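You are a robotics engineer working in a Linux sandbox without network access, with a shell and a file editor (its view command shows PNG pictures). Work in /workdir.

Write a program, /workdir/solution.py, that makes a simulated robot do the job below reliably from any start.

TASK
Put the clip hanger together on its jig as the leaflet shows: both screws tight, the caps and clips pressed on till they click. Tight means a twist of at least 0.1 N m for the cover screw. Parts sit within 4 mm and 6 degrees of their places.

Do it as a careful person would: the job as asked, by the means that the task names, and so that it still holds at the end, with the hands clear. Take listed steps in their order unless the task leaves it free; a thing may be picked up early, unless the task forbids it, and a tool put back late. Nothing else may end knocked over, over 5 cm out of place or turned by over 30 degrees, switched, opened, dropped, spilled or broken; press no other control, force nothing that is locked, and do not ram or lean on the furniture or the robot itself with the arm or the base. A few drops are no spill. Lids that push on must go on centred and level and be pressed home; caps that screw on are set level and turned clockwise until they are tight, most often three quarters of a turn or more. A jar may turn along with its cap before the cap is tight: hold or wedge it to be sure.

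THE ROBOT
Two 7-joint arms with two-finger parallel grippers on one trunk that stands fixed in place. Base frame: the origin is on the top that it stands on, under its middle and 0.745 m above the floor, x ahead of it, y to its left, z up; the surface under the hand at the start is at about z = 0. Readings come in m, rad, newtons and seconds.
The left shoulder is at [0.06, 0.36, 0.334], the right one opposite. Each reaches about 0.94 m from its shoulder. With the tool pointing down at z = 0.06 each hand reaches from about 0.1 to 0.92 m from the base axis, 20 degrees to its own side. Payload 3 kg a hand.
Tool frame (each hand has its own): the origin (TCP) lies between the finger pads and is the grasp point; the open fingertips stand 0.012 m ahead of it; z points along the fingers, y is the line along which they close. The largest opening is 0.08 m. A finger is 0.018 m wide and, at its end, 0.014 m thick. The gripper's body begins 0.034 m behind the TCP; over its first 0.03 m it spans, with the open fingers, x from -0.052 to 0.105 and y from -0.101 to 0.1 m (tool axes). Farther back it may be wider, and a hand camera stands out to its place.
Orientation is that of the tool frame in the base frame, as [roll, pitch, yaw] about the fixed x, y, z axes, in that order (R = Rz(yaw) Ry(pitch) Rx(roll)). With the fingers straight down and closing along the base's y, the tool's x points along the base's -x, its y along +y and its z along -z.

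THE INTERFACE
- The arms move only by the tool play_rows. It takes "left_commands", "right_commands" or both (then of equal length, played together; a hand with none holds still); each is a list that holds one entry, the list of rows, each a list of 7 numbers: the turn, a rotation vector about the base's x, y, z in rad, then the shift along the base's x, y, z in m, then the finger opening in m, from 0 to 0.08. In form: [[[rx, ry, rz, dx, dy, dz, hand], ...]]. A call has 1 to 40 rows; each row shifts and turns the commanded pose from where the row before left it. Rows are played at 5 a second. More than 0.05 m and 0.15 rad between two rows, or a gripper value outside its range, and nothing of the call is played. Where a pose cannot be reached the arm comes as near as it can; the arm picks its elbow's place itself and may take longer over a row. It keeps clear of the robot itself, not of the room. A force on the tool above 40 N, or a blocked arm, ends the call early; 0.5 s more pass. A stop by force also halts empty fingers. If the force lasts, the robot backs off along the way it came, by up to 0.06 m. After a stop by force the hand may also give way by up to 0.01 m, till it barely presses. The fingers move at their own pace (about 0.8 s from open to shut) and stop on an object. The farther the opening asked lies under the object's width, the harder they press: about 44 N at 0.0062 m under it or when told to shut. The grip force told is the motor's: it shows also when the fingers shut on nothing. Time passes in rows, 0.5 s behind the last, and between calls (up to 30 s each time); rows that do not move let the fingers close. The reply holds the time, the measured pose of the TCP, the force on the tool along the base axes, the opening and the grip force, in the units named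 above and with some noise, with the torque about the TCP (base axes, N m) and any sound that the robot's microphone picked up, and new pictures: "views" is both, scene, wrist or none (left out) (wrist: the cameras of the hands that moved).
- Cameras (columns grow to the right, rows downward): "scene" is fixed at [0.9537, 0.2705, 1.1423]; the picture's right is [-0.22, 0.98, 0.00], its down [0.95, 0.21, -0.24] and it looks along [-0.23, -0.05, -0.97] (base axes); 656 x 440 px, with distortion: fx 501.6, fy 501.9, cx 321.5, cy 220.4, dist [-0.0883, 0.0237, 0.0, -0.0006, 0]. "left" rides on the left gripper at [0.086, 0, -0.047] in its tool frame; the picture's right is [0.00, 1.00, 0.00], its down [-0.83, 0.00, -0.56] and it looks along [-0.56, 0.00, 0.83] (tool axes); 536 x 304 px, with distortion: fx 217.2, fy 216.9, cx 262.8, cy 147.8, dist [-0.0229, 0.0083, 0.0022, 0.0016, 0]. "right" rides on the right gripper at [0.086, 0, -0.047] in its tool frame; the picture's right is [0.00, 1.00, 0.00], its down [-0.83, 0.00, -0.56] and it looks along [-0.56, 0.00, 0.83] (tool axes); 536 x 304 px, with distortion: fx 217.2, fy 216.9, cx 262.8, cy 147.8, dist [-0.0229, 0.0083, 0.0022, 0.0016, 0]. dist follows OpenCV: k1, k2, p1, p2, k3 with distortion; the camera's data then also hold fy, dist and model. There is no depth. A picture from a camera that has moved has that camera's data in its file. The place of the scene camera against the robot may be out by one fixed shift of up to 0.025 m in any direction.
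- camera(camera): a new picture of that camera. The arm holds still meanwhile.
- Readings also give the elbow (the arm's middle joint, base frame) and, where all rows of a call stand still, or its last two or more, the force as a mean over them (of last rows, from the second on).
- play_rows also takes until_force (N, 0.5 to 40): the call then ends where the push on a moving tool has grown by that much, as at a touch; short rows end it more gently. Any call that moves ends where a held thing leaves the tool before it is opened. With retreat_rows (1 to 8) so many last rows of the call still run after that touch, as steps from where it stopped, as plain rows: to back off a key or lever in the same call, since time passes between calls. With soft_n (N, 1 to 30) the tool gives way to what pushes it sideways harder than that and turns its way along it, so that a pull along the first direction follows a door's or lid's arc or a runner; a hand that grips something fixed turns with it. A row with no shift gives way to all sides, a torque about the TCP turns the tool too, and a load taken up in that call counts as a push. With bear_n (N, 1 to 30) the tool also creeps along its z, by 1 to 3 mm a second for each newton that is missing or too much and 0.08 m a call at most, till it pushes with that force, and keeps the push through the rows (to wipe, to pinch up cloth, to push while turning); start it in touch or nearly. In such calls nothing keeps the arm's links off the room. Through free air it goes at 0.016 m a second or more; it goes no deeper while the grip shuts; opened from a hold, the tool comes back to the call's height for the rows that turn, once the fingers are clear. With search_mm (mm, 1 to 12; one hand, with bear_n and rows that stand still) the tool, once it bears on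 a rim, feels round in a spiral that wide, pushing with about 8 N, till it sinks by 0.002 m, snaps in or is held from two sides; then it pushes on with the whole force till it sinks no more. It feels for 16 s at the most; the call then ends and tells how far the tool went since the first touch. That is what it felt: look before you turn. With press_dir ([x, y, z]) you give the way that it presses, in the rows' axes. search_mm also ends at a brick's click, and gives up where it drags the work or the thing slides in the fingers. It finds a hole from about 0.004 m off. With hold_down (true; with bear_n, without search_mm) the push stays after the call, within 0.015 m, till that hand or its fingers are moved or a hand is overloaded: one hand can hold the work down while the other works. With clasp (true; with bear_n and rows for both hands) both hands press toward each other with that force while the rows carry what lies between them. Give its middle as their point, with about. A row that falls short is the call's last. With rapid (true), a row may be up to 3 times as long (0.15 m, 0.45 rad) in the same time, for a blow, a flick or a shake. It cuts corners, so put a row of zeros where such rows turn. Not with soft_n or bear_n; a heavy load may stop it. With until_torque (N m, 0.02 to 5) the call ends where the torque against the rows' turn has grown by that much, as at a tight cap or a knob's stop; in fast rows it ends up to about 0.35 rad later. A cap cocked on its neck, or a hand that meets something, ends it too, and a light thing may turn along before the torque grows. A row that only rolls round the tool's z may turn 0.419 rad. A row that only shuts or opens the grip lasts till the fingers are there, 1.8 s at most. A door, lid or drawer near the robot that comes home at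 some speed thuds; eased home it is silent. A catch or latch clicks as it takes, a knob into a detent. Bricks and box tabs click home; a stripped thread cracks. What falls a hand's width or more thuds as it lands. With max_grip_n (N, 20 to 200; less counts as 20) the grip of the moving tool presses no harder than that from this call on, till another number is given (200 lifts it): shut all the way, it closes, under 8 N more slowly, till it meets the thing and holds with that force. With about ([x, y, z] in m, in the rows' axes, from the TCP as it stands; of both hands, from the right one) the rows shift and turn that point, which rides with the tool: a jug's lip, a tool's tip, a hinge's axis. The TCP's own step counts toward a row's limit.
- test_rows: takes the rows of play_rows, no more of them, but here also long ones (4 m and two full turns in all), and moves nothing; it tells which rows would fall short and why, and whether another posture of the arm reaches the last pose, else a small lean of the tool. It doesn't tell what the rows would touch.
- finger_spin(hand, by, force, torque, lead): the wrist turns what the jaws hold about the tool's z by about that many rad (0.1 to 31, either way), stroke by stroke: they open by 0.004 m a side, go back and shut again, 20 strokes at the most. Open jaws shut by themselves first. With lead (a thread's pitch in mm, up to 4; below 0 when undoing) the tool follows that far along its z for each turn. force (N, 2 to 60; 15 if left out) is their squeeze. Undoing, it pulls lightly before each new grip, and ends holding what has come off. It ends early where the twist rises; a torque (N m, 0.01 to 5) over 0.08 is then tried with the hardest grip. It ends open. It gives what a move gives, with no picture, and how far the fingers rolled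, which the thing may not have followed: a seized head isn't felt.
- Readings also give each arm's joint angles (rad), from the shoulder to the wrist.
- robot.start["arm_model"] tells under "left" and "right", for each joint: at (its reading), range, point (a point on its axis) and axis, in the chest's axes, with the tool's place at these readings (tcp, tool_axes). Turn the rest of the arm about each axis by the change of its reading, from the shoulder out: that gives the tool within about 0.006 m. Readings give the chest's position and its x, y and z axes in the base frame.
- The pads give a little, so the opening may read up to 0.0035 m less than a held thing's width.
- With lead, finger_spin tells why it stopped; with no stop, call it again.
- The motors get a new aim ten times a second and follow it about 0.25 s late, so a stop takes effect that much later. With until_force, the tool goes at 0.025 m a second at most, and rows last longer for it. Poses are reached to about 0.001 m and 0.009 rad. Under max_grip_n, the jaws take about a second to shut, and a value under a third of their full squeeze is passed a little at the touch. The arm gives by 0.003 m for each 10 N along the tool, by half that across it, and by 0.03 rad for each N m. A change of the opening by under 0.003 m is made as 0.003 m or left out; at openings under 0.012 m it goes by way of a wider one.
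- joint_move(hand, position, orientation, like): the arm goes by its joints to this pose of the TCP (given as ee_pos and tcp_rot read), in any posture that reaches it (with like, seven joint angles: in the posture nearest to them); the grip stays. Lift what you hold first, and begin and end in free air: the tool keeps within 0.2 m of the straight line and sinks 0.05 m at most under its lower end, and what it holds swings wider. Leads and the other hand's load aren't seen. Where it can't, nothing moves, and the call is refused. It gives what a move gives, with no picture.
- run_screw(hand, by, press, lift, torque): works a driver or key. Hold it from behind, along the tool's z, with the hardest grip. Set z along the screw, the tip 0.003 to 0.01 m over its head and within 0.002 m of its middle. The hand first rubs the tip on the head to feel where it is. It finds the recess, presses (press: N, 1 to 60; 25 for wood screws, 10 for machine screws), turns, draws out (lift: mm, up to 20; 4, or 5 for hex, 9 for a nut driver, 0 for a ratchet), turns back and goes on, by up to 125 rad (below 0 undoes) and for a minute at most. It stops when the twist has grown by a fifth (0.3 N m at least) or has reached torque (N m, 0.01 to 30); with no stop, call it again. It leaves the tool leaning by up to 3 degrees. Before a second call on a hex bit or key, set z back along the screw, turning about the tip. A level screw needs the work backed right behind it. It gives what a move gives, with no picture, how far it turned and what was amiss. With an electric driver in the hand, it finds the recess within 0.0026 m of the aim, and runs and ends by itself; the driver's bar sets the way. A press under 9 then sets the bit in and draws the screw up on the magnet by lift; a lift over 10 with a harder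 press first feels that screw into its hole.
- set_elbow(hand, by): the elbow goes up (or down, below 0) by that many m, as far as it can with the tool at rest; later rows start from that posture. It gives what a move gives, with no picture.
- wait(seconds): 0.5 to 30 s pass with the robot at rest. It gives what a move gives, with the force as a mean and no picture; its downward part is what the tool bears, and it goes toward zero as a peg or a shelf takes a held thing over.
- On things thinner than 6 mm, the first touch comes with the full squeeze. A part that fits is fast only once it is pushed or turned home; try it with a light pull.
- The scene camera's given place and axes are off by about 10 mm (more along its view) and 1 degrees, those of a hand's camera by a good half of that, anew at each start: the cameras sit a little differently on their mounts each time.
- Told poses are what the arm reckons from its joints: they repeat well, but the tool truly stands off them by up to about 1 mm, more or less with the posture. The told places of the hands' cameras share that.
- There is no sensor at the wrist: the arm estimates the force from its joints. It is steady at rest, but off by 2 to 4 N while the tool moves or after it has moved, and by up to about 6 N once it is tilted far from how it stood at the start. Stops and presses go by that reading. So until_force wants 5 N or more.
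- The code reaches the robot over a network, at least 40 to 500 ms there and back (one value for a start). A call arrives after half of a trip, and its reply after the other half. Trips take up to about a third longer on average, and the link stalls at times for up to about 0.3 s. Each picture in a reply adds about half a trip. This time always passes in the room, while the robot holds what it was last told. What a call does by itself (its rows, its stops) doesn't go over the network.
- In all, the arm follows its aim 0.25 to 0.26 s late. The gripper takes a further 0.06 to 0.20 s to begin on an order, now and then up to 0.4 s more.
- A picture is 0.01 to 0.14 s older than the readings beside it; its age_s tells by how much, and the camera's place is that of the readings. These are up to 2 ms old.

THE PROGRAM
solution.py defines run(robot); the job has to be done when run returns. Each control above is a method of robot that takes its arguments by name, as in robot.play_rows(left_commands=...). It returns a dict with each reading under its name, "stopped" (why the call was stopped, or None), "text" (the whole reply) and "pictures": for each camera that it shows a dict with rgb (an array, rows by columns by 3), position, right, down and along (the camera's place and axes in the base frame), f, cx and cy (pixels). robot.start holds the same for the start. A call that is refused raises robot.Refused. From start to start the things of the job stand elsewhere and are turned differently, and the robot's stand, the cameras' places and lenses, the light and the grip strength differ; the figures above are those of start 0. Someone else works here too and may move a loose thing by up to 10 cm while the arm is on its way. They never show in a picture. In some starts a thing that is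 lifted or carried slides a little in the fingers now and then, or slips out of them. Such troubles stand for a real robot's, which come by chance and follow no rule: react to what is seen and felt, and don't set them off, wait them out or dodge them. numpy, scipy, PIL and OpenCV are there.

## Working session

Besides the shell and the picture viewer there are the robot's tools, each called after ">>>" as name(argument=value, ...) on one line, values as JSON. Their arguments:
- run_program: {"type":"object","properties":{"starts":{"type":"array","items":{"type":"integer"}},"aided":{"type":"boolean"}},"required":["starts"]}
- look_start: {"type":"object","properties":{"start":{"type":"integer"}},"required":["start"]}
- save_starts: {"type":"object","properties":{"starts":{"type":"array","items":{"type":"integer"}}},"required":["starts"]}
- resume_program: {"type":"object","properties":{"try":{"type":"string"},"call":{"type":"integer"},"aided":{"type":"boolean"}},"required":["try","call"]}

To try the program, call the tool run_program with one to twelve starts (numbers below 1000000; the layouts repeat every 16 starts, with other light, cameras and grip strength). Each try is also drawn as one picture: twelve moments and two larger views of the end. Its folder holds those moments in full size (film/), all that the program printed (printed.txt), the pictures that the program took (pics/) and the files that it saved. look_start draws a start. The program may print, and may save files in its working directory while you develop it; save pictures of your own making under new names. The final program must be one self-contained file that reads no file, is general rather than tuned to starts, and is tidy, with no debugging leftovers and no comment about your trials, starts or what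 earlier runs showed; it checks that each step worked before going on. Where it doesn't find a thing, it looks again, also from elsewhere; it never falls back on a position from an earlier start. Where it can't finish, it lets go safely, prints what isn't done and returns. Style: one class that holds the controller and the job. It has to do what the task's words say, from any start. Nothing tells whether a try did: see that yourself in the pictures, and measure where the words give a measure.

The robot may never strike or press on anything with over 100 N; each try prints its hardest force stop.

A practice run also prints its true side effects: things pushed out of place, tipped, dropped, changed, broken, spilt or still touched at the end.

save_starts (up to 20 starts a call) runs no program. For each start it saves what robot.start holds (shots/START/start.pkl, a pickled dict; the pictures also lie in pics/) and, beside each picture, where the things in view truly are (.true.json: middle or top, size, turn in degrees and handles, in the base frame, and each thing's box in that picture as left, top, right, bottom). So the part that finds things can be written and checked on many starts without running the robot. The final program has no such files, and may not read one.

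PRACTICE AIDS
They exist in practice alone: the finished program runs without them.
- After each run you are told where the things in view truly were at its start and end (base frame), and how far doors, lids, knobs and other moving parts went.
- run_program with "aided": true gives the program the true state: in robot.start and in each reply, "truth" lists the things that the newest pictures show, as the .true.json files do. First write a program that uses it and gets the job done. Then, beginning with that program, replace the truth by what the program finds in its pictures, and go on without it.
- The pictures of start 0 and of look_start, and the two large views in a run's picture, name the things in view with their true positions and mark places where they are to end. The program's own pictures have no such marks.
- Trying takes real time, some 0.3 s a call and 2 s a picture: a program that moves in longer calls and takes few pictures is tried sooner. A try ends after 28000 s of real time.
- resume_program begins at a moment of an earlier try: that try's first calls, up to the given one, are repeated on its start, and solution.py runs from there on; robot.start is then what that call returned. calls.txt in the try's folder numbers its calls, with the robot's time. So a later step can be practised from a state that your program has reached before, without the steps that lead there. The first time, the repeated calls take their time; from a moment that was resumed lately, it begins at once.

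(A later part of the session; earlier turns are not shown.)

```bash
cd /workdir && cat src/i_fit* && python3 build.py x_dev.py && cat build.py harness.py an.py
```

```text
    # ------------------------------------------------------------ fitting parts

    def work(self):
        return [self.jig] + [thing for thing in self.things if thing.fitted]

    def part(self, kind):
        return next(thing for thing in self.work() if thing.kind == kind)

    def layer(self, view, thing, heights):
        """What fit needs to find those edges of a thing that nothing hides."""
        edges = carried(thing.pose, thing.model.edges)
        rays = unit(view.pose[:3, 3] - edges[:, :3])
        starts = edges[:, :3] + edges[:, 3:6] * 0.7 + (0, 0, 1.5)
        points = starts[:, None] + rays[:, None] * np.arange(0, 70, 1.5)[:, None]
        free = np.all(self.height_at(heights, points) < points[..., 2], axis=1)
        return view, view.rgb @ TINTS.get(thing.kind, RED), thing.model.edges[free]

    def locate(self, view, things):
        """The move that takes these things from where they are noted to where the view shows them."""
        heights = self.heights(self.lying())
        layers = [(view, image, carried(inv(self.jig.pose) @ thing.pose, edges)) for thing in things
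                  if thing.model.edges is not None for _, image, edges in [self.layer(view, thing, heights)] if len(edges)]
        pose, share = fit(layers, self.jig.pose, (2, 2, 1, 0.3, 0.3, 0.5), (4, 2.5, 1.5))
        return pose @ inv(self.jig.pose)

    def measure_held(self, hand, view):
        """Notes how a long part lies in the hand, in which it may have slid down and tipped."""
        held = self.held[hand]
        layers = [(view, image, carried(held.pose, edges))
                  for _, image, edges in layers_of(view, held.thing.kind, view.hand @ held.pose)]
        trials = [(0.55, held.pose)]
        for slides in ([(0, 0)], [(z, pitch) for z in (-2, -5, -8) for pitch in (-4, 0, 4)]):
            for z, pitch in slides:
                for reaches in ((4, 2, 1.5), (7, 4, 2, 1.5)):
                    pose, share = fit(layers, view.hand @ shift(z=z) @ spin(y=pitch), (2, 1, 1.5, 0.5, 3, 1), reaches)
                    slide = norm(gap(np.eye(4), inv(view.hand) @ pose) / (1, 1, 4, 1, 2, 1))
                    pose = inv(view.hand) @ pose @ held.pose
                    if slide < 6 and apply(pose, held.thing.model.skin)[:, 2].max() > -TIP:
                        trials.append((share - 0.03 * slide, pose))
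            if best_of(trials)[0] > 0.65:
                break
        _, held.pose = best_of(trials)
        held.thing.pose = view.hand @ held.pose

    def aim_at(self, hand, seat):
        """The hand's pose that puts its part on the seat, by a picture that shows both."""
        view = self.snap(hand)
        if self.held[hand].thing.model.size > 100:
            self.measure_held(hand, view)
        seen = self.locate(masked(view, [self.held[hand].thing], 2), self.work()) @ seat
        return frame(*seen[:2, 3], seat[2, 3], yaw_of(seen)) @ inv(self.held[hand].pose)

    def settle(self, hand, goal):
        """Comes down to the goal, always from the same side because the joints stick, and makes good what is amiss."""
        out = unit(np.r_[goal[:2, 3] - self.shoulder(hand)[:2], 0])
        aside = np.r_[-3 * out[1], 3 * out[0], 10, 1.5 * out[:2], 2]
        target = goal
        for _ in range(2):
            self.play(hand, self.line(hand, self.aim[hand], nudge(target, aside))
                      + [nudge(target, share * aside) for share in (1, 0.6, 0.3, 0.1, 0, 0)])
            error = gap(self.hand(hand), goal)
            if norm(error[:2]) < 0.45 and norm(error[3:5]) < 0.4 and abs(error[5]) < 0.25:
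                break
            target = nudge(self.aim[hand], error)

    def lower(self, hand, goal, beyond, force=7.0):
        """Goes straight down till it touches; returns how far the hand then is above the goal."""
        drop = self.hand(hand)[2, 3] - goal[2, 3] + beyond
        touched = self.move(hand, shift(z=-drop) @ self.aim[hand], 1.2, until_force=force)
        height = self.hand(hand)[2, 3] - goal[2, 3]
        if touched:
            self.ease(hand)
        return height

    def feel(self, hand, goal, reach=3.0, force=10.0):
        """Feels round for the way down; returns how far the hand then is above the goal."""
        self.play(hand, [self.aim[hand]] * 2, bear_n=force, search_mm=reach, press_dir=[0, 0, -1])
        self.aim[hand] = self.hand(hand)
        return self.hand(hand)[2, 3] - goal[2, 3]

    def insert(self, hand, seat, depth):
        """Lowers the held part onto its seat, whose guides it meets that far above; returns whether it is there."""
        for _ in range(3):
            if not self.carry(hand, shift(z=depth + 25) @ seat @ inv(self.held[hand].pose)):
                return False
            goal = self.aim_at(hand, seat)
            self.move(hand, shift(z=depth + 6) @ goal)
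            goal = self.aim_at(hand, seat)
            self.settle(hand, shift(z=depth + 3) @ goal)
            height = self.lower(hand, goal, 4)
            for _ in range(2):
                if height > 2 and not self.clicked:
                    height = self.feel(hand, goal)
            held = self.held[hand]
            astray = drift(apply(held.pose, held.thing.model.skin), self.hand(hand), goal)
            if self.clicked or height < max(depth / 3, 2.5) and astray < 6:
                return True
            self.move(hand, shift(z=depth + 6) @ goal, 5)
        return False

    def press(self, hand, slant):
        """Pushes down ever harder, and toward the hook by the share slant of that, till it clicks."""
        rest, start, total = self.force(hand) * (1, 1, 0), self.hand(hand), np.zeros(3)
        for _ in range(24):
            force = self.force(hand) - rest
            step = np.r_[(force[:2] + slant * max(force[2], 0) * self.jig.pose[:2, 1]) / 8, -1.2]
            if self.clicked or norm(self.force(hand)) > 37:
                break
            if self.play(hand, [shift(*step) @ self.aim[hand]] * 2):
                return self.ease(hand)
            total += step
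        self.move(hand, shift(*-total) @ shift(z=gap(start, self.hand(hand))[2]) @ self.aim[hand], 3)
        self.aim[hand] = self.hand(hand)

    def review(self, hand, point):
        """Looks at this point of the work and notes where its parts lie now; returns the view."""
        x, y, z = apply(inv(self.jig.pose), point)
        view, = self.look_on_jig(hand, x / 2, y / 2, 170, z=z)
        view.pose = inv(self.locate(view, [self.jig])) @ view.pose
        heights = self.heights(self.lying())
        for thing in self.work()[1:]:
            if thing.model.edges is not None:
                layer = self.layer(view, thing, heights)
                if len(layer[2]) > 12:
                    thing.pose, _ = fit([layer], thing.pose, LEVEL, (4, 2.5, 1.5))
        return view

    def check(self, hand, thing, seat):
        """Looks whether the part lies on its seat."""
        thing.pose, thing.fitted = seat, True
        view = self.review(hand, apply(seat, thing.model.middle))
        pose, share = fit([self.layer(view, thing, self.heights(self.lying()))], thing.pose, LEVEL, (4, 2.5, 1.5))
        thing.fitted = share > (0.4 if thing.kind == "bar" else 0.55) and drift(thing.model.skin, pose, seat) < 4.5
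        return thing.fitted

    def touch(self, hand, point, opening):
        """Lowers the fingertips onto what stands up to 10 mm above the point; returns how high that is."""
        goal = frame(*point, self.bearing(hand, shift(*point))) @ shift(z=TIP)
        self.travel(hand, shift(z=22) @ goal, opening)
        self.settle(hand, shift(z=13) @ goal)
        return self.lower(hand, goal, 3, 6)

    def straddle(self, hand, top, opening=20):
        """Takes the closed fingers from the top of a screw's head, at this height, to its two sides."""
        self.move(hand, shift(z=3) @ self.aim[hand])
        self.set_fingers(hand, opening)
        self.move(hand, shift(z=top + TIP - 3.2 - self.aim[hand][2, 3]) @ self.aim[hand], 2)

    def lift_off(self, hand):
        self.set_fingers(hand, 20)
        self.move(hand, shift(z=12) @ self.aim[hand], 6)

    def pluck(self, hand, thing, top):
        """Lifts out a screw that has tipped in its hole."""
        self.straddle(hand, top - 3, 28)
        self.set_fingers(hand, 0)
        if self.width(hand) > 3:
            self.held[hand] = SimpleNamespace(thing=thing, width=self.width(hand), pose=shift(z=-TIP - 9) @ LYING)

    def run_down(self, hand, thing, seat):
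        """Turns the screw that is set in its hole till its head is on the cover; returns whether it is."""
        self.let_go(hand, 6)
        point = (*seat[:2, 3], self.part("cover").pose[2, 3] + 5)
        thing.pose, thing.fitted = seat, True
        cover = self.touch(hand, point, 22)
        self.lift_off(hand)
        for _ in range(7):
            head = self.touch(hand, point, 0) - cover
            if cover > 2.5 or not 4.5 < head < 9.65:
                break
            self.straddle(hand, point[2] + cover + head)
            self.call("finger_spin", hand=hand, by=min(2 * np.pi * (head - 3.5), 19), force=20, torque=0.08, lead=1)
            self.aim[hand] = self.hand(hand)
            self.lift_off(hand)
            self.unwind(hand)
        else:
            if head > 5:
                raise RuntimeError("a screw does not run down")
        if 9.65 <= head < 14:
            self.pluck(hand, thing, point[2] + cover + head)
        self.move(hand, shift(z=15) @ self.aim[hand], 6)
        thing.fitted = cover < 2.5 and 3 < head < 5
        thing.pose = shift(*point) @ (shift(z=-11) if thing.fitted else LYING)
        return thing.fitted

    def tighten(self, hand, screw):
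        """Turns a screw that is run down, with the hardest grip, till it has twice resisted from the start of a stroke."""
        point, firm = apply(screw.pose, (0, 0, 11)), 0
        for _ in range(3):
            self.straddle(hand, point[2] + self.touch(hand, point, 0))
            start = self.aim[hand]
            for _ in range(4):
                self.move(hand, start @ spin(z=50))
                self.set_fingers(hand, 0)
                gripped = abs(self.width(hand) - 10) < 2.5
                if gripped:
                    firm += "torque" in str(self.move(hand, start @ spin(z=15), until_torque=0.13))
                    self.move(hand, start @ spin(z=-60), until_torque=0.35)
                self.set_fingers(hand, 20)
                if firm >= 2 or not gripped:
                    break
            self.lift_off(hand)
            if firm >= 2:
                return
        raise RuntimeError("a screw did not get tight")

    def leave(self, hand, thing, seat):
        """Lets go of a part that only has to lie on its seat; returns whether it does."""
        self.let_go(hand, 6)
        return self.check(hand, thing, seat)

    def snap_on(self, hand, thing, seat):
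        """Presses the held part on, with the fingertips if the grip won't do; returns whether it clicked home."""
        top, slant = ((0, 1, 14), 0.3) if thing.kind == "clip" else ((0, 0, 15.5), 0)
        with suppress(InterruptedError):
            self.press(hand, slant)
            self.let_go(hand, 6)
        if not self.clicked and self.check(hand, thing, seat):
            self.touch(hand, apply(seat, top), 0)
            self.press(hand, slant / 2)
            self.move(hand, shift(z=20) @ self.aim[hand], 6)
        if self.clicked:
            self.check(hand, thing, shift(z=-2) @ seat)
        thing.fitted = self.clicked
        return thing.fitted
import sys,glob,pickle,zlib,base64
src=''.join(open(f).read() for f in sorted(glob.glob('/workdir/src/*.py')))
open('/workdir/sol.py','w').write(src)
args=sys.argv[1:]; state='None'
if '-r' in args:
    i=args.index('-r'); a,b=args[i+1].split('_'); d=glob.glob(f'/workdir/runs/{int(a):03d}_start{b}')[0]; raw=open(f'{d}/state_{args[i+2]}.pkl','rb').read()
    print('resume',d.split('/')[-1],'call',pickle.loads(raw)[0]); state=repr(base64.b64encode(zlib.compress(raw)).decode()); args=args[:i]
if args:
    src+='\n\n_STATE='+state+'\n'+open('/workdir/harness.py').read()+'\n\n'+''.join(open(f).read()+'\n' for f in args)
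open('/workdir/solution.py','w').write(src)
compile(src,'solution.py','exec')
import pickle as _pk, base64 as _b64, zlib as _zl, sys as _sys, traceback as _tb
_n=[0]; _tag=['']; _calls=[0]; _seen={}
_view=Assembler.view
def _who():
    f=_sys._getframe(2)
    while f and f.f_code.co_name in('snap','play','move','look','look_on_jig','<listcomp>','_logged','w'): f=f.f_back
    return f.f_code.co_name.replace('_','')
def _logged(self,camera,picture):
    v=_view(self,camera,picture); _n[0]+=1
    d=dict(vars(v)); d['rgb']=picture['rgb']; d['maps']=None; d['clear']=d['clear'].astype(np.uint8); d['truth']=self.reply.get('truth'); d['time']=self.reply.get('time_s'); d['call']=_calls[0]
    d['things']=[(t.kind,t.pose.copy(),t.fitted) for t in self.things]; d['held']={h:(x.thing.kind,x.pose.copy()) for h,x in self.held.items() if x}
    _pk.dump(d,open(f'view_{_n[0]:03d}_{_who()}{_tag[0]}.pkl','wb')); v.number=_n[0]
    return v
Assembler.view=_logged
_call=Assembler.call
_log=open('log.txt','w') if 'DV' not in globals() else None
def L(*a): print(*a,file=_log,flush=True)
def _counted(self,control,**k):
    r=_call(self,control,**k); _calls[0]+=1
    h=k.get('hand') or ('left' if 'left_commands' in k else 'right')
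    o=' '.join(f'{x[:7]}={S(y)}' for x,y in k.items() if 'commands' not in x and x!='hand')
    odd={x:y for x,y in r.items() if not x.startswith(('left_','right_','chest','stopped in')) and 'joints allow' not in x and x not in('text','pictures','truth','time_s','stopped','stops so far') and not x.startswith('hardest')}
    L('   #%d %.0fs %s %s %s'%(_calls[0],r['time_s'],_who(),h[0],'' if control=='play_rows' else control),o or '',P(self.hand(h)),'w%.1f'%self.width(h),'F',np.round(r[h+'_contact_force'],0),'q%.1f/%d'%(r[h+'_joint angles'][2],1000*r[h+'_elbow'][2]),(r['stopped'] or '').replace('the force on the tool changed by as much as was asked','TOUCH').replace('it sank and bears again, or is held from two sides','SANK').split('; the commanded')[0].replace('stopped in ',''),odd or '')
    return r
Assembler.call=_counted
np.set_printoptions(suppress=True)
def P(T): return 'None' if T is None else '(%.1f %.1f %.1f y%.1f t%.1f)'%(*T[:3,3],yaw_of(T),tilt_of(T))
_KIND={'pinned yoke':('yoke',(0,0,11.5)),'brass hook':('hook',(0,43.5,7)),'left hanger arm':('left arm',(-96.5,-28.5,16.5)),'right hanger arm':('right arm',(96.5,-28.5,16.5)),
 'yoke cover':('cover',(0,0,2.5)),'cranked trouser bar':('bar',(0,-12.5,7.5)),'cover screw':('screw',(0,0,7.5)),'domed cap':('cap',(0,0,8)),'trouser clip':('clip',(0,-10,7)),
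 'fittings board':('board',(0,0,9)),'leaflet':('leaflet',(0,96,132.5)),'stubby screwdriver':('screwdriver',None)}
def true_things(truth):
    if isinstance(truth,dict): truth=truth['things']
    out=[]
    for t in truth or []:
        if t['name'] not in _KIND: continue
        k,c=_KIND[t['name']]; p=1000*np.array(t['centre'])
        T=frame(p[0],p[1],0) if c is None else frame(*p,t['yaw'])@shift(*-np.array(c))
        out.append((k,T,p,t))
    return out
def ERR(a,kind,pose):
    c=apply(pose,_KIND2[kind]); o=[x for x in true_things(a.reply.get('truth')) if x[0]==kind]
    if not o: return ''
    k,T,p,t=min(o,key=lambda x:norm(x[2]-c)); turn=MODELS[kind].turn
    return 'err %s yaw %.1f tilt %s'%((c-p).round(1),(yaw_of(pose)-t['yaw']+turn/2)%turn-turn/2,t['tilt'])
_KIND2={k:c or (0,0,52) for k,c in _KIND.values()}
def save(a,name):
    d={k:v for k,v in vars(a).items() if k not in('robot','reply')}; ms=[t.model for t in a.things]
    for t in a.things: t.model=None
    _pk.dump((_calls[0],_n[0],d),open(f'state_{name}.pkl','wb')); L('STATE',name,_calls[0])
    for t,m in zip(a.things,ms): t.model=m
def restore(robot):
    a=Assembler.__new__(Assembler); _calls[0],_n[0],d=_pk.loads(_zl.decompress(_b64.b64decode(_STATE))); vars(a).update(d); a.robot=robot; a.reply=robot.start
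    for t in a.things: t.model=MODELS[t.kind]
    a.misses=getattr(a,'misses',[])
    return a
def trace(name,show=None,owner=None):
    f=getattr(Assembler,name)
    def w(self,*x,**k):
        r=f(self,*x,**k); L(name,*(S(y) for y in x),'->',S(r),show(self,r,*x) if show else ''); return r
    setattr(Assembler,name,w)
def S(y):
    if isinstance(y,np.ndarray): return P(y) if y.shape==(4,4) else str(y.round(1)) if y.size<8 else 'arr'
    if isinstance(y,(list,tuple)): return '['+' '.join(S(z) for z in y[:6])+']'
    if isinstance(y,SimpleNamespace): return y.kind+P(y.pose) if hasattr(y,'kind') else 'v%s'%y.number if hasattr(y,'number') else '{'+' '.join(k+'='+S(v) for k,v in vars(y).items() if k not in('grip','play','suits','width'))+'}'
    return '%.2f'%y if isinstance(y,(float,np.floating)) else str(y)
def TX(r): return ' | '.join(l for l in r['text'].split('\n') if not l.startswith(('right_','chest','left_joint','left_elbow','left_ee','left_tcp','truth')))
def TR(a,name):
    t=a.reply.get('truth') or []
    if isinstance(t,dict): t=t['things']
    return [x for x in t if x['name']==name]
_s=spot
def spot(views,kind,*x):
    r=_s(views,kind,*x); L('  spot',kind,'%.2f'%r[0],P(r[1])); return r
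_f=fit
def fit(layers,pose,spread,reaches):
    r=_f(layers,pose,spread,reaches)
    if reaches[-1]==1.5: L('  fit',_who(),[len(l[2]) for l in layers],'%.2f'%r[1],gap(np.eye(4),inv(pose)@r[0]).round(2))
    return r
trace('measure',lambda a,r,t,p,v:ERR(a,t.kind,r[1]))
for _x in('inspect','pick','find_again','put_down','lower','feel','aim_at','insert','take','seek'): trace(_x)
trace('check',lambda a,r,h,t,s:t.kind+str(gap(np.eye(4),inv(s)@t.pose).round(1)))
import sys,re,glob
for d in sorted(glob.glob('/workdir/runs/%03d_*'%int(sys.argv[1]))):
    if len(sys.argv)>2 and d.split('start')[1] not in sys.argv[2:]: continue
    o=[]; n=0; low=999
    for l in open(d+'/log.txt'):
        m=re.match(r'\s+#(\d+) \d+s (\w+)',l)
        if m:
            n=int(m[1]); w=m[2]
            for p,t in(('left the tool','SLIP'),('leant','LEANT'),('blocked','BLOCKED'),('force on the tool (was|rose|exceeded|went)|over 40|above 40','FORCE'),('stretched','STRETCH'),('joint . at its end','JOINT'),('meet the','MEET'),('thud','THUD'),('crack','CRACK')):
                if re.search(p,l) and w!='raiseelbow': o.append('%s@%d'%(t,n))
            if 'snap' in l and 'heard' in l: o.append('snap%s'%re.search(r'F \[.*?(\S+)\]',l)[1])
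            continue
        if l.startswith('STEP'): o.append('|'+l.split()[1][:5].replace('screw','s')+l.strip()[-1]*l.strip()[-1].isdigit()+'@%d'%n)
        elif l.startswith('inspect') and '-> []' in l: o.append('unseen@%d'%n)
        elif re.match('(pick|insert|check|run_down|snap_on) ',l) and '-> False' in l: o.append('no%s@%d'%(l.split()[0],n))
        elif l.startswith('find_again'): o.append('again')
        elif l.startswith('survey') and o: o.append('survey')
        elif l.startswith('ferry'): o.append('f')
        elif l.startswith('feel'): o.append('~%.0f'%float(l.split('-> ')[1].split()[0]))
        elif l.startswith('lower') and l.split(' -> ')[0].split()[-1]=='4': 
            h=float(l.split('-> ')[1].split()[0]); o.append('v%.0f'%h) if abs(h)>1.5 else 0
    s=' '.join(o)
    print(d.split('start')[1],n,s[:int(__import__('os').environ.get('W',520))])
```

>>> run_program(starts=[239,240,241,242,243,244,245,247,248,250,251,252], aided=true)

```text
start 239: the program ran to its end; ended at 1970 s after 897 calls; force stops 0; side effects: none; picture: runs/045_start239/film.png
truly, at the start (base frame, m): pinned yoke middle [0.532, -0.346, 0.012], turned 161.0 degrees; brass hook middle [0.775, -0.348, 0.005], turned -114.0 degrees; left hanger arm middle [0.809, -0.021, 0.017], turned 53.0 degrees; right hanger arm middle [0.804, 0.324, 0.017], turned -41.0 degrees; yoke cover middle [0.585, -0.165, 0.021], turned -180.0 degrees; cranked trouser bar middle [0.65, 0.52, 0.008], turned 180.0 degrees; cover screw middle [0.522, -0.089, 0.004], turned -59.0 degrees; cover screw middle [0.535, -0.05, 0.004], turned 121.0 degrees; domed cap middle [0.495, -0.017, 0.008], turned -160.0 degrees; trouser clip middle [0.764, 0.623, 0.007], turned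 45.0 degrees; domed cap middle [0.831, 0.444, 0.008], turned -32.0 degrees; trouser clip middle [0.511, 0.335, 0.007], turned -178.0 degrees; leaflet middle [0.313, 0.072, 0.133], turned 87.0 degrees; fittings board middle [0.667, -0.205, 0.009], turned 90.0 degrees; stubby screwdriver middle [0.581, 0.66, 0.052], turned -122.0 degrees
truly, at the end (base frame, m): pinned yoke middle [0.665, 0.17, 0.024], turned 90.0 degrees; brass hook middle [0.62, 0.17, 0.023], turned 90.0 degrees; left hanger arm middle [0.693, 0.074, 0.033], turned 90.0 degrees; right hanger arm middle [0.693, 0.267, 0.033], turned 90.0 degrees; yoke cover middle [0.664, 0.17, 0.032], turned 90.0 degrees; cranked trouser bar middle [0.736, 0.169, 0.038], turned 90.0 degrees; cover screw middle [0.665, 0.146, 0.031], turned 72.0 degrees; cover screw middle [0.665, 0.194, 0.031], turned 88.0 degrees; domed cap middle [0.725, 0.336, 0.05], turned 165.0 degrees; trouser clip middle [0.762, 0.254, 0.039], turned 90.0 degrees; domed cap middle [0.724, 0.004, 0.05], turned -65.0 degrees; trouser clip middle [0.761, 0.084, 0.039], turned 90.0 degrees; stubby screwdriver middle [0.582, 0.66, 0.052], turned -123.0 degrees; screwdriver stand middle [0.583, 0.662, 0.019], turned 62.0 degrees
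The clip hanger is put together.
['clip2 895/1962'] 897 calls 2365s real

start 240: the program ran to its end; ended at 1930 s after 834 calls; force stops 0; side effects: none; picture: runs/045_start240/film.png
truly, at the start (base frame, m): pinned yoke middle [0.85, -0.16, 0.012], turned 89.0 degrees; brass hook middle [0.473, -0.292, 0.005], turned 87.0 degrees; left hanger arm middle [0.822, 0.209, 0.017], turned 59.0 degrees; right hanger arm middle [0.734, 0.422, 0.017], turned 21.0 degrees; yoke cover middle [0.585, -0.165, 0.021], turned 180.0 degrees; cranked trouser bar middle [0.671, 0.536, 0.008], turned 180.0 degrees; cover screw middle [0.725, -0.075, 0.004], turned -48.0 degrees; cover screw middle [0.707, -0.266, 0.012], turned 18.0 degrees; domed cap middle [0.462, -0.112, 0.008], turned -164.0 degrees; trouser clip middle [0.632, 0.637, 0.007], turned 163.0 degrees; domed cap middle [0.505, 0.186, 0.008], turned -133.0 degrees; trouser clip middle [0.475, 0.336, 0.007], turned -39.0 degrees; stubby screwdriver middle [0.501, 0.636, 0.052], turned -77.0 degrees; screwdriver stand middle [0.5, 0.638, 0.019], turned 106.0 degrees; fittings board middle [0.667, -0.205, 0.009], turned 90.0 degrees; leaflet middle [0.307, 0.21, 0.133], turned 95.0 degrees
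truly, at the end (base frame, m): pinned yoke middle [0.665, 0.17, 0.024], turned 90.0 degrees; brass hook middle [0.62, 0.169, 0.023], turned 90.0 degrees; left hanger arm middle [0.694, 0.074, 0.033], turned 90.0 degrees; right hanger arm middle [0.694, 0.266, 0.033], turned 90.0 degrees; yoke cover middle [0.665, 0.17, 0.032], turned 90.0 degrees; cranked trouser bar middle [0.737, 0.17, 0.038], turned 90.0 degrees; cover screw middle [0.665, 0.146, 0.031], turned 84.0 degrees; cover screw middle [0.665, 0.194, 0.031], turned 3.0 degrees; domed cap middle [0.726, 0.004, 0.05], turned -133.0 degrees; trouser clip middle [0.763, 0.086, 0.039], turned 91.0 degrees; domed cap middle [0.725, 0.336, 0.05], turned -133.0 degrees; trouser clip middle [0.763, 0.255, 0.039], turned 90.0 degrees; stubby screwdriver middle [0.501, 0.636, 0.052], turned -78.0 degrees; screwdriver stand middle [0.5, 0.638, 0.019], turned 106.0 degrees
The clip hanger is put together.
['clip2 832/1922'] 834 calls 2127s real

start 241: the program ran to its end; ended at 1736 s after 825 calls; force stops 0; side effects: none; picture: runs/045_start241/film.png
truly, at the start (base frame, m): pinned yoke middle [0.848, -0.22, 0.012], turned 90.0 degrees; brass hook middle [0.602, -0.273, 0.011], turned -152.0 degrees; left hanger arm middle [0.672, -0.077, 0.017], turned 157.0 degrees; right hanger arm middle [0.71, 0.419, 0.017], turned 24.0 degrees; yoke cover middle [0.576, -0.158, 0.021], turned -177.0 degrees; cranked trouser bar middle [0.655, 0.533, 0.008], turned 179.0 degrees; cover screw middle [0.803, -0.189, 0.012], turned -21.0 degrees; cover screw middle [0.774, -0.292, 0.004], turned -16.0 degrees; domed cap middle [0.493, 0.114, 0.008], turned -21.0 degrees; trouser clip middle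 [0.783, 0.666, 0.007], turned -168.0 degrees; domed cap middle [0.707, 0.608, 0.008], turned -143.0 degrees; trouser clip middle [0.484, 0.391, 0.007], turned -167.0 degrees; fittings board middle [0.661, -0.194, 0.009], turned 93.0 degrees; stubby screwdriver middle [0.548, 0.625, 0.052], turned -105.0 degrees; screwdriver stand middle [0.549, 0.628, 0.019], turned 78.0 degrees; leaflet middle [0.291, 0.108, 0.133], turned 89.0 degrees
truly, at the end (base frame, m): pinned yoke middle [0.665, 0.17, 0.024], turned 90.0 degrees; brass hook middle [0.62, 0.17, 0.023], turned 90.0 degrees; left hanger arm middle [0.693, 0.073, 0.033], turned 90.0 degrees; right hanger arm middle [0.693, 0.266, 0.033], turned 90.0 degrees; yoke cover middle [0.665, 0.17, 0.032], turned 90.0 degrees; cranked trouser bar middle [0.737, 0.17, 0.038], turned 90.0 degrees; cover screw middle [0.665, 0.146, 0.031], turned 65.0 degrees; cover screw middle [0.665, 0.194, 0.031], turned 155.0 degrees; domed cap middle [0.724, 0.336, 0.05], turned -21.0 degrees; trouser clip middle [0.762, 0.085, 0.039], turned 90.0 degrees; domed cap middle [0.725, 0.004, 0.05], turned -178.0 degrees; trouser clip middle [0.762, 0.255, 0.039], turned 90.0 degrees; stubby screwdriver middle [0.548, 0.625, 0.052], turned -106.0 degrees; screwdriver stand middle [0.549, 0.628, 0.019], turned 78.0 degrees
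The clip hanger is put together.
['clip2 823/1728'] 825 calls 2026s real

start 242: the program ran to its end; ended at 1944 s after 834 calls; force stops 0; side effects: none; picture: runs/045_start242/film.png
truly, at the start (base frame, m): pinned yoke middle [0.74, -0.165, 0.02], turned -180.0 degrees; brass hook middle [0.784, -0.252, 0.017], turned 97.0 degrees; left hanger arm middle [0.736, -0.052, 0.017], turned -18.0 degrees; right hanger arm middle [0.711, 0.421, 0.017], turned -7.0 degrees; yoke cover middle [0.585, -0.165, 0.021], turned -180.0 degrees; cranked trouser bar middle [0.601, 0.532, 0.008], turned 177.0 degrees; cover screw middle [0.821, -0.154, 0.004], turned 8.0 degrees; domed cap middle [0.516, -0.005, 0.008], turned -47.0 degrees; trouser clip middle [0.761, 0.613, 0.007], turned 175.0 degrees; domed cap middle [0.702, 0.602, 0.008], turned -30.0 degrees; trouser clip middle [0.697, 0.68, 0.007], turned 177.0 degrees; leaflet middle [0.326, 0.165, 0.133], turned 94.0 degrees; fittings board middle [0.668, -0.205, 0.009], turned 90.0 degrees; stubby screwdriver middle [0.563, 0.639, 0.052], turned -93.0 degrees; screwdriver stand middle [0.563, 0.641, 0.019], turned 91.0 degrees
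truly, at the end (base frame, m): pinned yoke middle [0.665, 0.17, 0.024], turned -90.0 degrees; brass hook middle [0.62, 0.171, 0.023], turned 88.0 degrees; left hanger arm middle [0.693, 0.073, 0.033], turned 90.0 degrees; right hanger arm middle [0.694, 0.266, 0.033], turned 90.0 degrees; yoke cover middle [0.665, 0.17, 0.032], turned 90.0 degrees; cranked trouser bar middle [0.737, 0.169, 0.038], turned 90.0 degrees; cover screw middle [0.665, 0.194, 0.031], turned 125.0 degrees; cover screw middle [0.665, 0.146, 0.031], turned -78.0 degrees; domed cap middle [0.726, 0.336, 0.05], turned 161.0 degrees; trouser clip middle [0.763, 0.254, 0.039], turned 89.0 degrees; domed cap middle [0.724, 0.004, 0.05], turned -92.0 degrees; trouser clip middle [0.762, 0.084, 0.039], turned 90.0 degrees; stubby screwdriver middle [0.563, 0.639, 0.052], turned -93.0 degrees; screwdriver stand middle [0.563, 0.641, 0.019], turned 91.0 degrees
The clip hanger is put together.
['clip2 832/1936'] 834 calls 2110s real

start 243: the program ran to its end; ended at 1658 s after 750 calls; force stops 0; side effects: none; picture: runs/045_start243/film.png
truly, at the start (base frame, m): pinned yoke middle [0.712, -0.198, 0.02], turned 167.0 degrees; brass hook middle [0.576, -0.331, 0.009], turned 143.0 degrees; left hanger arm middle [0.676, -0.074, 0.017], turned 157.0 degrees; right hanger arm middle [0.83, 0.252, 0.017], turned -73.0 degrees; yoke cover middle [0.561, -0.164, 0.021], turned 167.0 degrees; cranked trouser bar middle [0.8, 0.561, 0.008], turned 95.0 degrees; cover screw middle [0.827, -0.008, 0.004], turned -30.0 degrees; cover screw middle [0.771, -0.353, 0.004], turned 156.0 degrees; domed cap middle [0.828, -0.087, 0.008], turned -28.0 degrees; trouser clip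 middle [0.565, 0.453, 0.007], turned -178.0 degrees; domed cap middle [0.524, 0.508, 0.008], turned -52.0 degrees; trouser clip middle [0.591, 0.6, 0.007], turned 4.0 degrees; leaflet middle [0.368, 0.149, 0.133], turned 106.0 degrees; fittings board middle [0.632, -0.221, 0.009], turned 77.0 degrees; stubby screwdriver middle [0.417, 0.589, 0.052], turned -105.0 degrees; screwdriver stand middle [0.418, 0.591, 0.019], turned 79.0 degrees
truly, at the end (base frame, m): pinned yoke middle [0.665, 0.17, 0.024], turned 90.0 degrees; brass hook middle [0.62, 0.17, 0.023], turned 89.0 degrees; left hanger arm middle [0.693, 0.073, 0.033], turned 90.0 degrees; right hanger arm middle [0.694, 0.266, 0.033], turned 89.0 degrees; yoke cover middle [0.665, 0.17, 0.033], turned 90.0 degrees; cranked trouser bar middle [0.8, 0.561, 0.008], turned 95.0 degrees; cover screw middle [0.837, -0.033, 0.004], turned -24.0 degrees; cover screw middle [0.665, 0.194, 0.032], turned 117.0 degrees; domed cap middle [0.828, -0.087, 0.008], turned -28.0 degrees; trouser clip middle [0.565, 0.453, 0.007], turned -178.0 degrees; domed cap middle [0.524, 0.508, 0.008], turned -52.0 degrees; trouser clip middle [0.591, 0.6, 0.007], turned 4.0 degrees; stubby screwdriver middle [0.417, 0.589, 0.052], turned -105.0 degrees; screwdriver stand middle [0.418, 0.591, 0.019], turned 79.0 degrees
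Stopped: the screw could not be taken. Not done: left screw, tightening of the screws, bar, right cap, left cap, right clip, left clip.
['screw1 454/989'] 750 calls 1872s real

start 244: the program ran to its end; ended at 1301 s after 600 calls; force stops 0; side effects: none; picture: runs/045_start244/film.png
truly, at the start (base frame, m): pinned yoke middle [0.788, -0.081, 0.012], turned 18.0 degrees; brass hook middle [0.603, -0.342, 0.005], turned -151.0 degrees; left hanger arm middle [0.824, 0.091, 0.017], turned -94.0 degrees; right hanger arm middle [0.723, 0.436, 0.017], turned 14.0 degrees; yoke cover middle [0.585, -0.165, 0.021], turned -180.0 degrees; cranked trouser bar middle [0.65, 0.52, 0.008], turned 180.0 degrees; cover screw middle [0.582, -0.06, 0.004], turned -54.0 degrees; cover screw middle [0.684, -0.159, 0.012], turned -58.0 degrees; domed cap middle [0.687, -0.065, 0.008], turned -89.0 degrees; trouser clip middle [0.359, 0.377, 0.007], turned -28.0 degrees; domed cap middle [0.596, 0.418, 0.008], turned 148.0 degrees; trouser clip middle [0.719, 0.703, 0.007], turned 59.0 degrees; fittings board middle [0.667, -0.205, 0.009], turned 90.0 degrees; stubby screwdriver middle [0.667, 0.601, 0.052], turned -65.0 degrees; leaflet middle [0.308, 0.056, 0.133], turned 88.0 degrees; screwdriver stand middle [0.667, 0.603, 0.019], turned 119.0 degrees
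truly, at the end (base frame, m): pinned yoke middle [0.665, 0.17, 0.024], turned 90.0 degrees; brass hook middle [0.62, 0.17, 0.023], turned 90.0 degrees; left hanger arm middle [0.694, 0.074, 0.033], turned 90.0 degrees; right hanger arm middle [0.694, 0.267, 0.033], turned 90.0 degrees; yoke cover middle [0.665, 0.171, 0.033], turned 90.0 degrees; cranked trouser bar middle [0.65, 0.52, 0.008], turned 180.0 degrees; cover screw middle [0.665, 0.194, 0.032], turned 133.0 degrees; cover screw middle [0.664, 0.153, 0.038], turned -61.0 degrees; domed cap middle [0.687, -0.065, 0.008], turned -89.0 degrees; trouser clip middle [0.359, 0.377, 0.007], turned -28.0 degrees; domed cap middle [0.596, 0.418, 0.008], turned 148.0 degrees; trouser clip middle [0.719, 0.703, 0.007], turned 59.0 degrees; stubby screwdriver middle [0.667, 0.601, 0.052], turned -65.0 degrees; screwdriver stand middle [0.667, 0.603, 0.019], turned 119.0 degrees
Stopped: a screw does not run down. Not done: left screw, tightening of the screws, bar, right cap, left cap, right clip, left clip.
['screw1 436/977'] 600 calls 1482s real

start 245: the program ran to its end; ended at 1829 s after 868 calls; force stops 0; side effects: none; picture: runs/045_start245/film.png
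truly, at the start (base frame, m): pinned yoke middle [0.703, -0.14, 0.02], turned -178.0 degrees; brass hook middle [0.744, -0.347, 0.005], turned 142.0 degrees; left hanger arm middle [0.797, 0.039, 0.017], turned 70.0 degrees; right hanger arm middle [0.735, 0.406, 0.017], turned 14.0 degrees; yoke cover middle [0.548, -0.145, 0.021], turned -178.0 degrees; cranked trouser bar middle [0.65, 0.519, 0.008], turned 180.0 degrees; cover screw middle [0.835, -0.176, 0.004], turned -62.0 degrees; cover screw middle [0.744, -0.258, 0.004], turned -106.0 degrees; trouser clip middle [0.748, 0.63, 0.007], turned -72.0 degrees; domed cap middle [0.467, 0.296, 0.008], turned -38.0 degrees; trouser clip middle [0.59, 0.629, 0.007], turned -63.0 degrees; stubby screwdriver middle [0.452, 0.591, 0.052], turned -85.0 degrees; screwdriver stand middle [0.452, 0.593, 0.019], turned 98.0 degrees; leaflet middle [0.311, 0.223, 0.133], turned 90.0 degrees; fittings board middle [0.632, -0.183, 0.009], turned 92.0 degrees
truly, at the end (base frame, m): pinned yoke middle [0.665, 0.169, 0.024], turned -90.0 degrees; brass hook middle [0.62, 0.17, 0.023], turned 90.0 degrees; left hanger arm middle [0.693, 0.073, 0.033], turned 90.0 degrees; right hanger arm middle [0.694, 0.266, 0.033], turned 90.0 degrees; yoke cover middle [0.665, 0.17, 0.032], turned 90.0 degrees; cranked trouser bar middle [0.737, 0.169, 0.038], turned 90.0 degrees; cover screw middle [0.665, 0.193, 0.031], turned 54.0 degrees; cover screw middle [0.665, 0.145, 0.031], turned 156.0 degrees; domed cap middle [0.725, 0.004, 0.05], turned -171.0 degrees; trouser clip middle [0.763, 0.084, 0.039], turned 90.0 degrees; domed cap middle [0.726, 0.335, 0.05], turned 148.0 degrees; trouser clip middle [0.763, 0.254, 0.039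], turned 90.0 degrees; stubby screwdriver middle [0.452, 0.591, 0.052], turned -86.0 degrees; screwdriver stand middle [0.452, 0.593, 0.019], turned 98.0 degrees
The clip hanger is put together.
['clip2 866/1821'] 868 calls 2074s real

start 247: the program ran to its end; ended at 1716 s after 782 calls; force stops 0; side effects: none; picture: runs/045_start247/film.png
truly, at the start (base frame, m): pinned yoke middle [0.707, -0.36, 0.012], turned -149.0 degrees; brass hook middle [0.438, -0.097, 0.005], turned -159.0 degrees; left hanger arm middle [0.676, -0.073, 0.017], turned 158.0 degrees; right hanger arm middle [0.72, 0.417, 0.017], turned 27.0 degrees; yoke cover middle [0.574, -0.145, 0.021], turned 177.0 degrees; cranked trouser bar middle [0.655, 0.53, 0.008], turned -179.0 degrees; cover screw middle [0.839, -0.152, 0.004], turned 103.0 degrees; cover screw middle [0.843, 0.003, 0.004], turned -34.0 degrees; domed cap middle [0.526, 0.014, 0.008], turned 72.0 degrees; trouser clip middle [0.731, 0.628, 0.007], turned 31.0 degrees; domed cap middle [0.826, 0.202, 0.008], turned -17.0 degrees; trouser clip middle [0.567, 0.424, 0.007], turned -46.0 degrees; fittings board middle [0.654, -0.189, 0.009], turned 87.0 degrees; leaflet middle [0.307, 0.201, 0.133], turned 92.0 degrees; stubby screwdriver middle [0.618, 0.616, 0.052], turned -129.0 degrees; screwdriver stand middle [0.62, 0.618, 0.019], turned 54.0 degrees
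truly, at the end (base frame, m): pinned yoke middle [0.665, 0.17, 0.024], turned -90.0 degrees; brass hook middle [0.62, 0.17, 0.023], turned 89.0 degrees; left hanger arm middle [0.693, 0.073, 0.033], turned 90.0 degrees; right hanger arm middle [0.693, 0.266, 0.033], turned 90.0 degrees; yoke cover middle [0.665, 0.169, 0.032], turned -90.0 degrees; cranked trouser bar middle [0.737, 0.169, 0.038], turned 90.0 degrees; cover screw middle [0.665, 0.194, 0.031], turned 24.0 degrees; cover screw middle [0.665, 0.146, 0.031], turned 73.0 degrees; domed cap middle [0.725, 0.335, 0.05], turned 71.0 degrees; trouser clip middle [0.763, 0.084, 0.039], turned 90.0 degrees; domed cap middle [0.725, 0.004, 0.05], turned -49.0 degrees; trouser clip middle [0.763, 0.254, 0.039], turned 90.0 degrees; stubby screwdriver middle [0.618, 0.616, 0.052], turned -130.0 degrees; screwdriver stand middle [0.62, 0.618, 0.019], turned 54.0 degrees
The clip hanger is put together.
['clip2 780/1708'] 782 calls 1913s real

start 248: the program ran to its end; ended at 1985 s after 835 calls; force stops 0; side effects: none; picture: runs/045_start248/film.png
truly, at the start (base frame, m): pinned yoke middle [0.797, -0.156, 0.02], turned -101.0 degrees; brass hook middle [0.482, -0.006, 0.005], turned -177.0 degrees; left hanger arm middle [0.802, 0.041, 0.017], turned 62.0 degrees; right hanger arm middle [0.701, 0.416, 0.017], turned 27.0 degrees; yoke cover middle [0.585, -0.165, 0.021], turned -180.0 degrees; cranked trouser bar middle [0.65, 0.52, 0.008], turned 180.0 degrees; cover screw middle [0.734, -0.303, 0.004], turned 90.0 degrees; cover screw middle [0.555, -0.077, 0.004], turned 15.0 degrees; domed cap middle [0.627, -0.328, 0.008], turned 13.0 degrees; trouser clip middle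 [0.683, 0.6, 0.007], turned 132.0 degrees; domed cap middle [0.437, 0.387, 0.008], turned -28.0 degrees; trouser clip middle [0.559, 0.69, 0.007], turned 47.0 degrees; fittings board middle [0.668, -0.205, 0.009], turned 90.0 degrees; stubby screwdriver middle [0.478, 0.603, 0.052], turned -91.0 degrees; leaflet middle [0.298, 0.218, 0.133], turned 87.0 degrees; screwdriver stand middle [0.479, 0.605, 0.019], turned 92.0 degrees
truly, at the end (base frame, m): pinned yoke middle [0.665, 0.17, 0.024], turned -90.0 degrees; brass hook middle [0.62, 0.17, 0.023], turned 91.0 degrees; left hanger arm middle [0.694, 0.074, 0.033], turned 91.0 degrees; right hanger arm middle [0.693, 0.267, 0.033], turned 90.0 degrees; yoke cover middle [0.665, 0.17, 0.033], turned 90.0 degrees; cranked trouser bar middle [0.737, 0.171, 0.038], turned 90.0 degrees; cover screw middle [0.665, 0.146, 0.032], turned 54.0 degrees; cover screw middle [0.665, 0.194, 0.031], turned 52.0 degrees; domed cap middle [0.725, 0.336, 0.05], turned -164.0 degrees; trouser clip middle [0.763, 0.086, 0.039], turned 90.0 degrees; domed cap middle [0.726, 0.005, 0.05], turned 123.0 degrees; trouser clip middle [0.762, 0.256, 0.039], turned 90.0 degrees; stubby screwdriver middle [0.479, 0.603, 0.052], turned -92.0 degrees; screwdriver stand middle [0.479, 0.605, 0.019], turned 92.0 degrees
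The clip hanger is put together.
['clip2 833/1977'] 835 calls 2153s real

start 250: the program ran to its end; ended at 1647 s after 784 calls; force stops 0; side effects: none; picture: runs/045_start250/film.png
truly, at the start (base frame, m): pinned yoke middle [0.658, -0.16, 0.02], turned 176.0 degrees; brass hook middle [0.524, -0.316, 0.005], turned 103.0 degrees; left hanger arm middle [0.808, 0.026, 0.017], turned 69.0 degrees; right hanger arm middle [0.683, 0.427, 0.017], turned 178.0 degrees; yoke cover middle [0.503, -0.149, 0.021], turned 176.0 degrees; cranked trouser bar middle [0.645, 0.518, 0.008], turned -179.0 degrees; cover screw middle [0.797, -0.215, 0.004], turned 6.0 degrees; cover screw middle [0.523, -0.213, 0.012], turned -106.0 degrees; domed cap middle [0.496, 0.202, 0.008], turned 111.0 degrees; trouser clip middle [0.777, 0.592, 0.007], turned -82.0 degrees; domed cap middle [0.562, 0.415, 0.008], turned 52.0 degrees; trouser clip middle [0.495, 0.299, 0.007], turned -174.0 degrees; fittings board middle [0.583, -0.194, 0.009], turned 86.0 degrees; stubby screwdriver middle [0.524, 0.632, 0.052], turned -62.0 degrees; leaflet middle [0.304, 0.168, 0.133], turned 90.0 degrees; screwdriver stand middle [0.524, 0.634, 0.019], turned 121.0 degrees
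truly, at the end (base frame, m): pinned yoke middle [0.665, 0.169, 0.024], turned 90.0 degrees; brass hook middle [0.62, 0.17, 0.023], turned 89.0 degrees; left hanger arm middle [0.693, 0.073, 0.033], turned 90.0 degrees; right hanger arm middle [0.693, 0.266, 0.033], turned 90.0 degrees; yoke cover middle [0.664, 0.169, 0.032], turned -90.0 degrees; cranked trouser bar middle [0.736, 0.169, 0.038], turned 90.0 degrees; cover screw middle [0.665, 0.145, 0.031], turned 15.0 degrees; cover screw middle [0.665, 0.193, 0.031], turned 128.0 degrees; domed cap middle [0.724, 0.336, 0.05], turned 81.0 degrees; trouser clip middle [0.761, 0.084, 0.039], turned 90.0 degrees; domed cap middle [0.724, 0.004, 0.05], turned 27.0 degrees; trouser clip middle [0.761, 0.254, 0.039], turned 89.0 degrees; stubby screwdriver middle [0.524, 0.632, 0.052], turned -63.0 degrees; screwdriver stand middle [0.524, 0.634, 0.019], turned 121.0 degrees
The clip hanger is put together.
['clip2 782/1640'] 784 calls 1928s real

start 251: the program ran to its end; ended at 1947 s after 891 calls; force stops 0; side effects: none; picture: runs/045_start251/film.png
truly, at the start (base frame, m): pinned yoke middle [0.76, -0.114, 0.019], turned 10.0 degrees; brass hook middle [0.734, -0.345, 0.005], turned 129.0 degrees; left hanger arm middle [0.848, 0.026, 0.017], turned -117.0 degrees; right hanger arm middle [0.744, 0.401, 0.017], turned 15.0 degrees; yoke cover middle [0.612, -0.15, 0.021], turned -179.0 degrees; cranked trouser bar middle [0.65, 0.544, 0.008], turned 179.0 degrees; domed cap middle [0.465, -0.046, 0.008], turned 2.0 degrees; trouser clip middle [0.816, 0.269, 0.007], turned 14.0 degrees; domed cap middle [0.468, 0.265, 0.008], turned -175.0 degrees; trouser clip middle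 [0.794, 0.6, 0.007], turned 83.0 degrees; fittings board middle [0.695, -0.189, 0.009], turned 91.0 degrees; stubby screwdriver middle [0.639, 0.639, 0.052], turned -97.0 degrees; leaflet middle [0.302, 0.179, 0.133], turned 95.0 degrees; screwdriver stand middle [0.64, 0.641, 0.019], turned 87.0 degrees
truly, at the end (base frame, m): pinned yoke middle [0.665, 0.17, 0.024], turned 90.0 degrees; brass hook middle [0.62, 0.17, 0.023], turned 90.0 degrees; left hanger arm middle [0.693, 0.073, 0.033], turned 90.0 degrees; right hanger arm middle [0.694, 0.266, 0.033], turned 90.0 degrees; yoke cover middle [0.665, 0.17, 0.032], turned 90.0 degrees; cranked trouser bar middle [0.737, 0.169, 0.038], turned 90.0 degrees; cover screw middle [0.665, 0.194, 0.031], turned 147.0 degrees; cover screw middle [0.665, 0.146, 0.031], turned -55.0 degrees; domed cap middle [0.724, 0.004, 0.05], turned 5.0 degrees; trouser clip middle [0.763, 0.254, 0.039], turned 90.0 degrees; domed cap middle [0.726, 0.335, 0.05], turned 10.0 degrees; trouser clip middle [0.762, 0.084, 0.039], turned 90.0 degrees; stubby screwdriver middle [0.639, 0.639, 0.052], turned -97.0 degrees; screwdriver stand middle [0.64, 0.641, 0.019], turned 87.0 degrees
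The clip hanger is put together.
['clip2 889/1939'] 891 calls 2120s real

start 252: the program ran to its end; ended at 1759 s after 846 calls; force stops 0; side effects: none; picture: runs/045_start252/film.png
truly, at the start (base frame, m): pinned yoke middle [0.74, -0.165, 0.02], turned 180.0 degrees; brass hook middle [0.602, -0.331, 0.005], turned -121.0 degrees; left hanger arm middle [0.682, -0.075, 0.017], turned 161.0 degrees; right hanger arm middle [0.618, 0.432, 0.017], turned 179.0 degrees; yoke cover middle [0.585, -0.165, 0.021], turned 180.0 degrees; cranked trouser bar middle [0.635, 0.535, 0.008], turned 179.0 degrees; cover screw middle [0.817, -0.092, 0.004], turned 2.0 degrees; cover screw middle [0.641, -0.204, 0.012], turned -4.0 degrees; domed cap middle [0.471, 0.225, 0.008], turned -8.0 degrees; trouser clip middle [0.807, 0.67, 0.007], turned 56.0 degrees; domed cap middle [0.489, 0.367, 0.008], turned -178.0 degrees; trouser clip middle [0.82, 0.304, 0.007], turned 126.0 degrees; stubby screwdriver middle [0.627, 0.619, 0.052], turned -116.0 degrees; fittings board middle [0.667, -0.205, 0.009], turned 90.0 degrees; screwdriver stand middle [0.629, 0.621, 0.019], turned 68.0 degrees; leaflet middle [0.319, 0.205, 0.133], turned 87.0 degrees
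truly, at the end (base frame, m): pinned yoke middle [0.665, 0.169, 0.024], turned -90.0 degrees; brass hook middle [0.62, 0.17, 0.023], turned 90.0 degrees; left hanger arm middle [0.693, 0.073, 0.033], turned 90.0 degrees; right hanger arm middle [0.694, 0.266, 0.033], turned 90.0 degrees; yoke cover middle [0.665, 0.169, 0.033], turned 90.0 degrees; cranked trouser bar middle [0.737, 0.168, 0.038], turned 90.0 degrees; cover screw middle [0.665, 0.145, 0.032], turned 65.0 degrees; cover screw middle [0.665, 0.193, 0.031], turned 116.0 degrees; domed cap middle [0.724, 0.003, 0.05], turned -67.0 degrees; trouser clip middle [0.762, 0.083, 0.039], turned 89.0 degrees; domed cap middle [0.726, 0.335, 0.05], turned 3.0 degrees; trouser clip middle [0.763, 0.253, 0.039], turned 89.0 degrees; stubby screwdriver middle [0.628, 0.619, 0.052], turned -116.0 degrees; screwdriver stand middle [0.629, 0.621, 0.019], turned 68.0 degrees
The clip hanger is put together.
['clip2 844/1750'] 846 calls 2031s real
```

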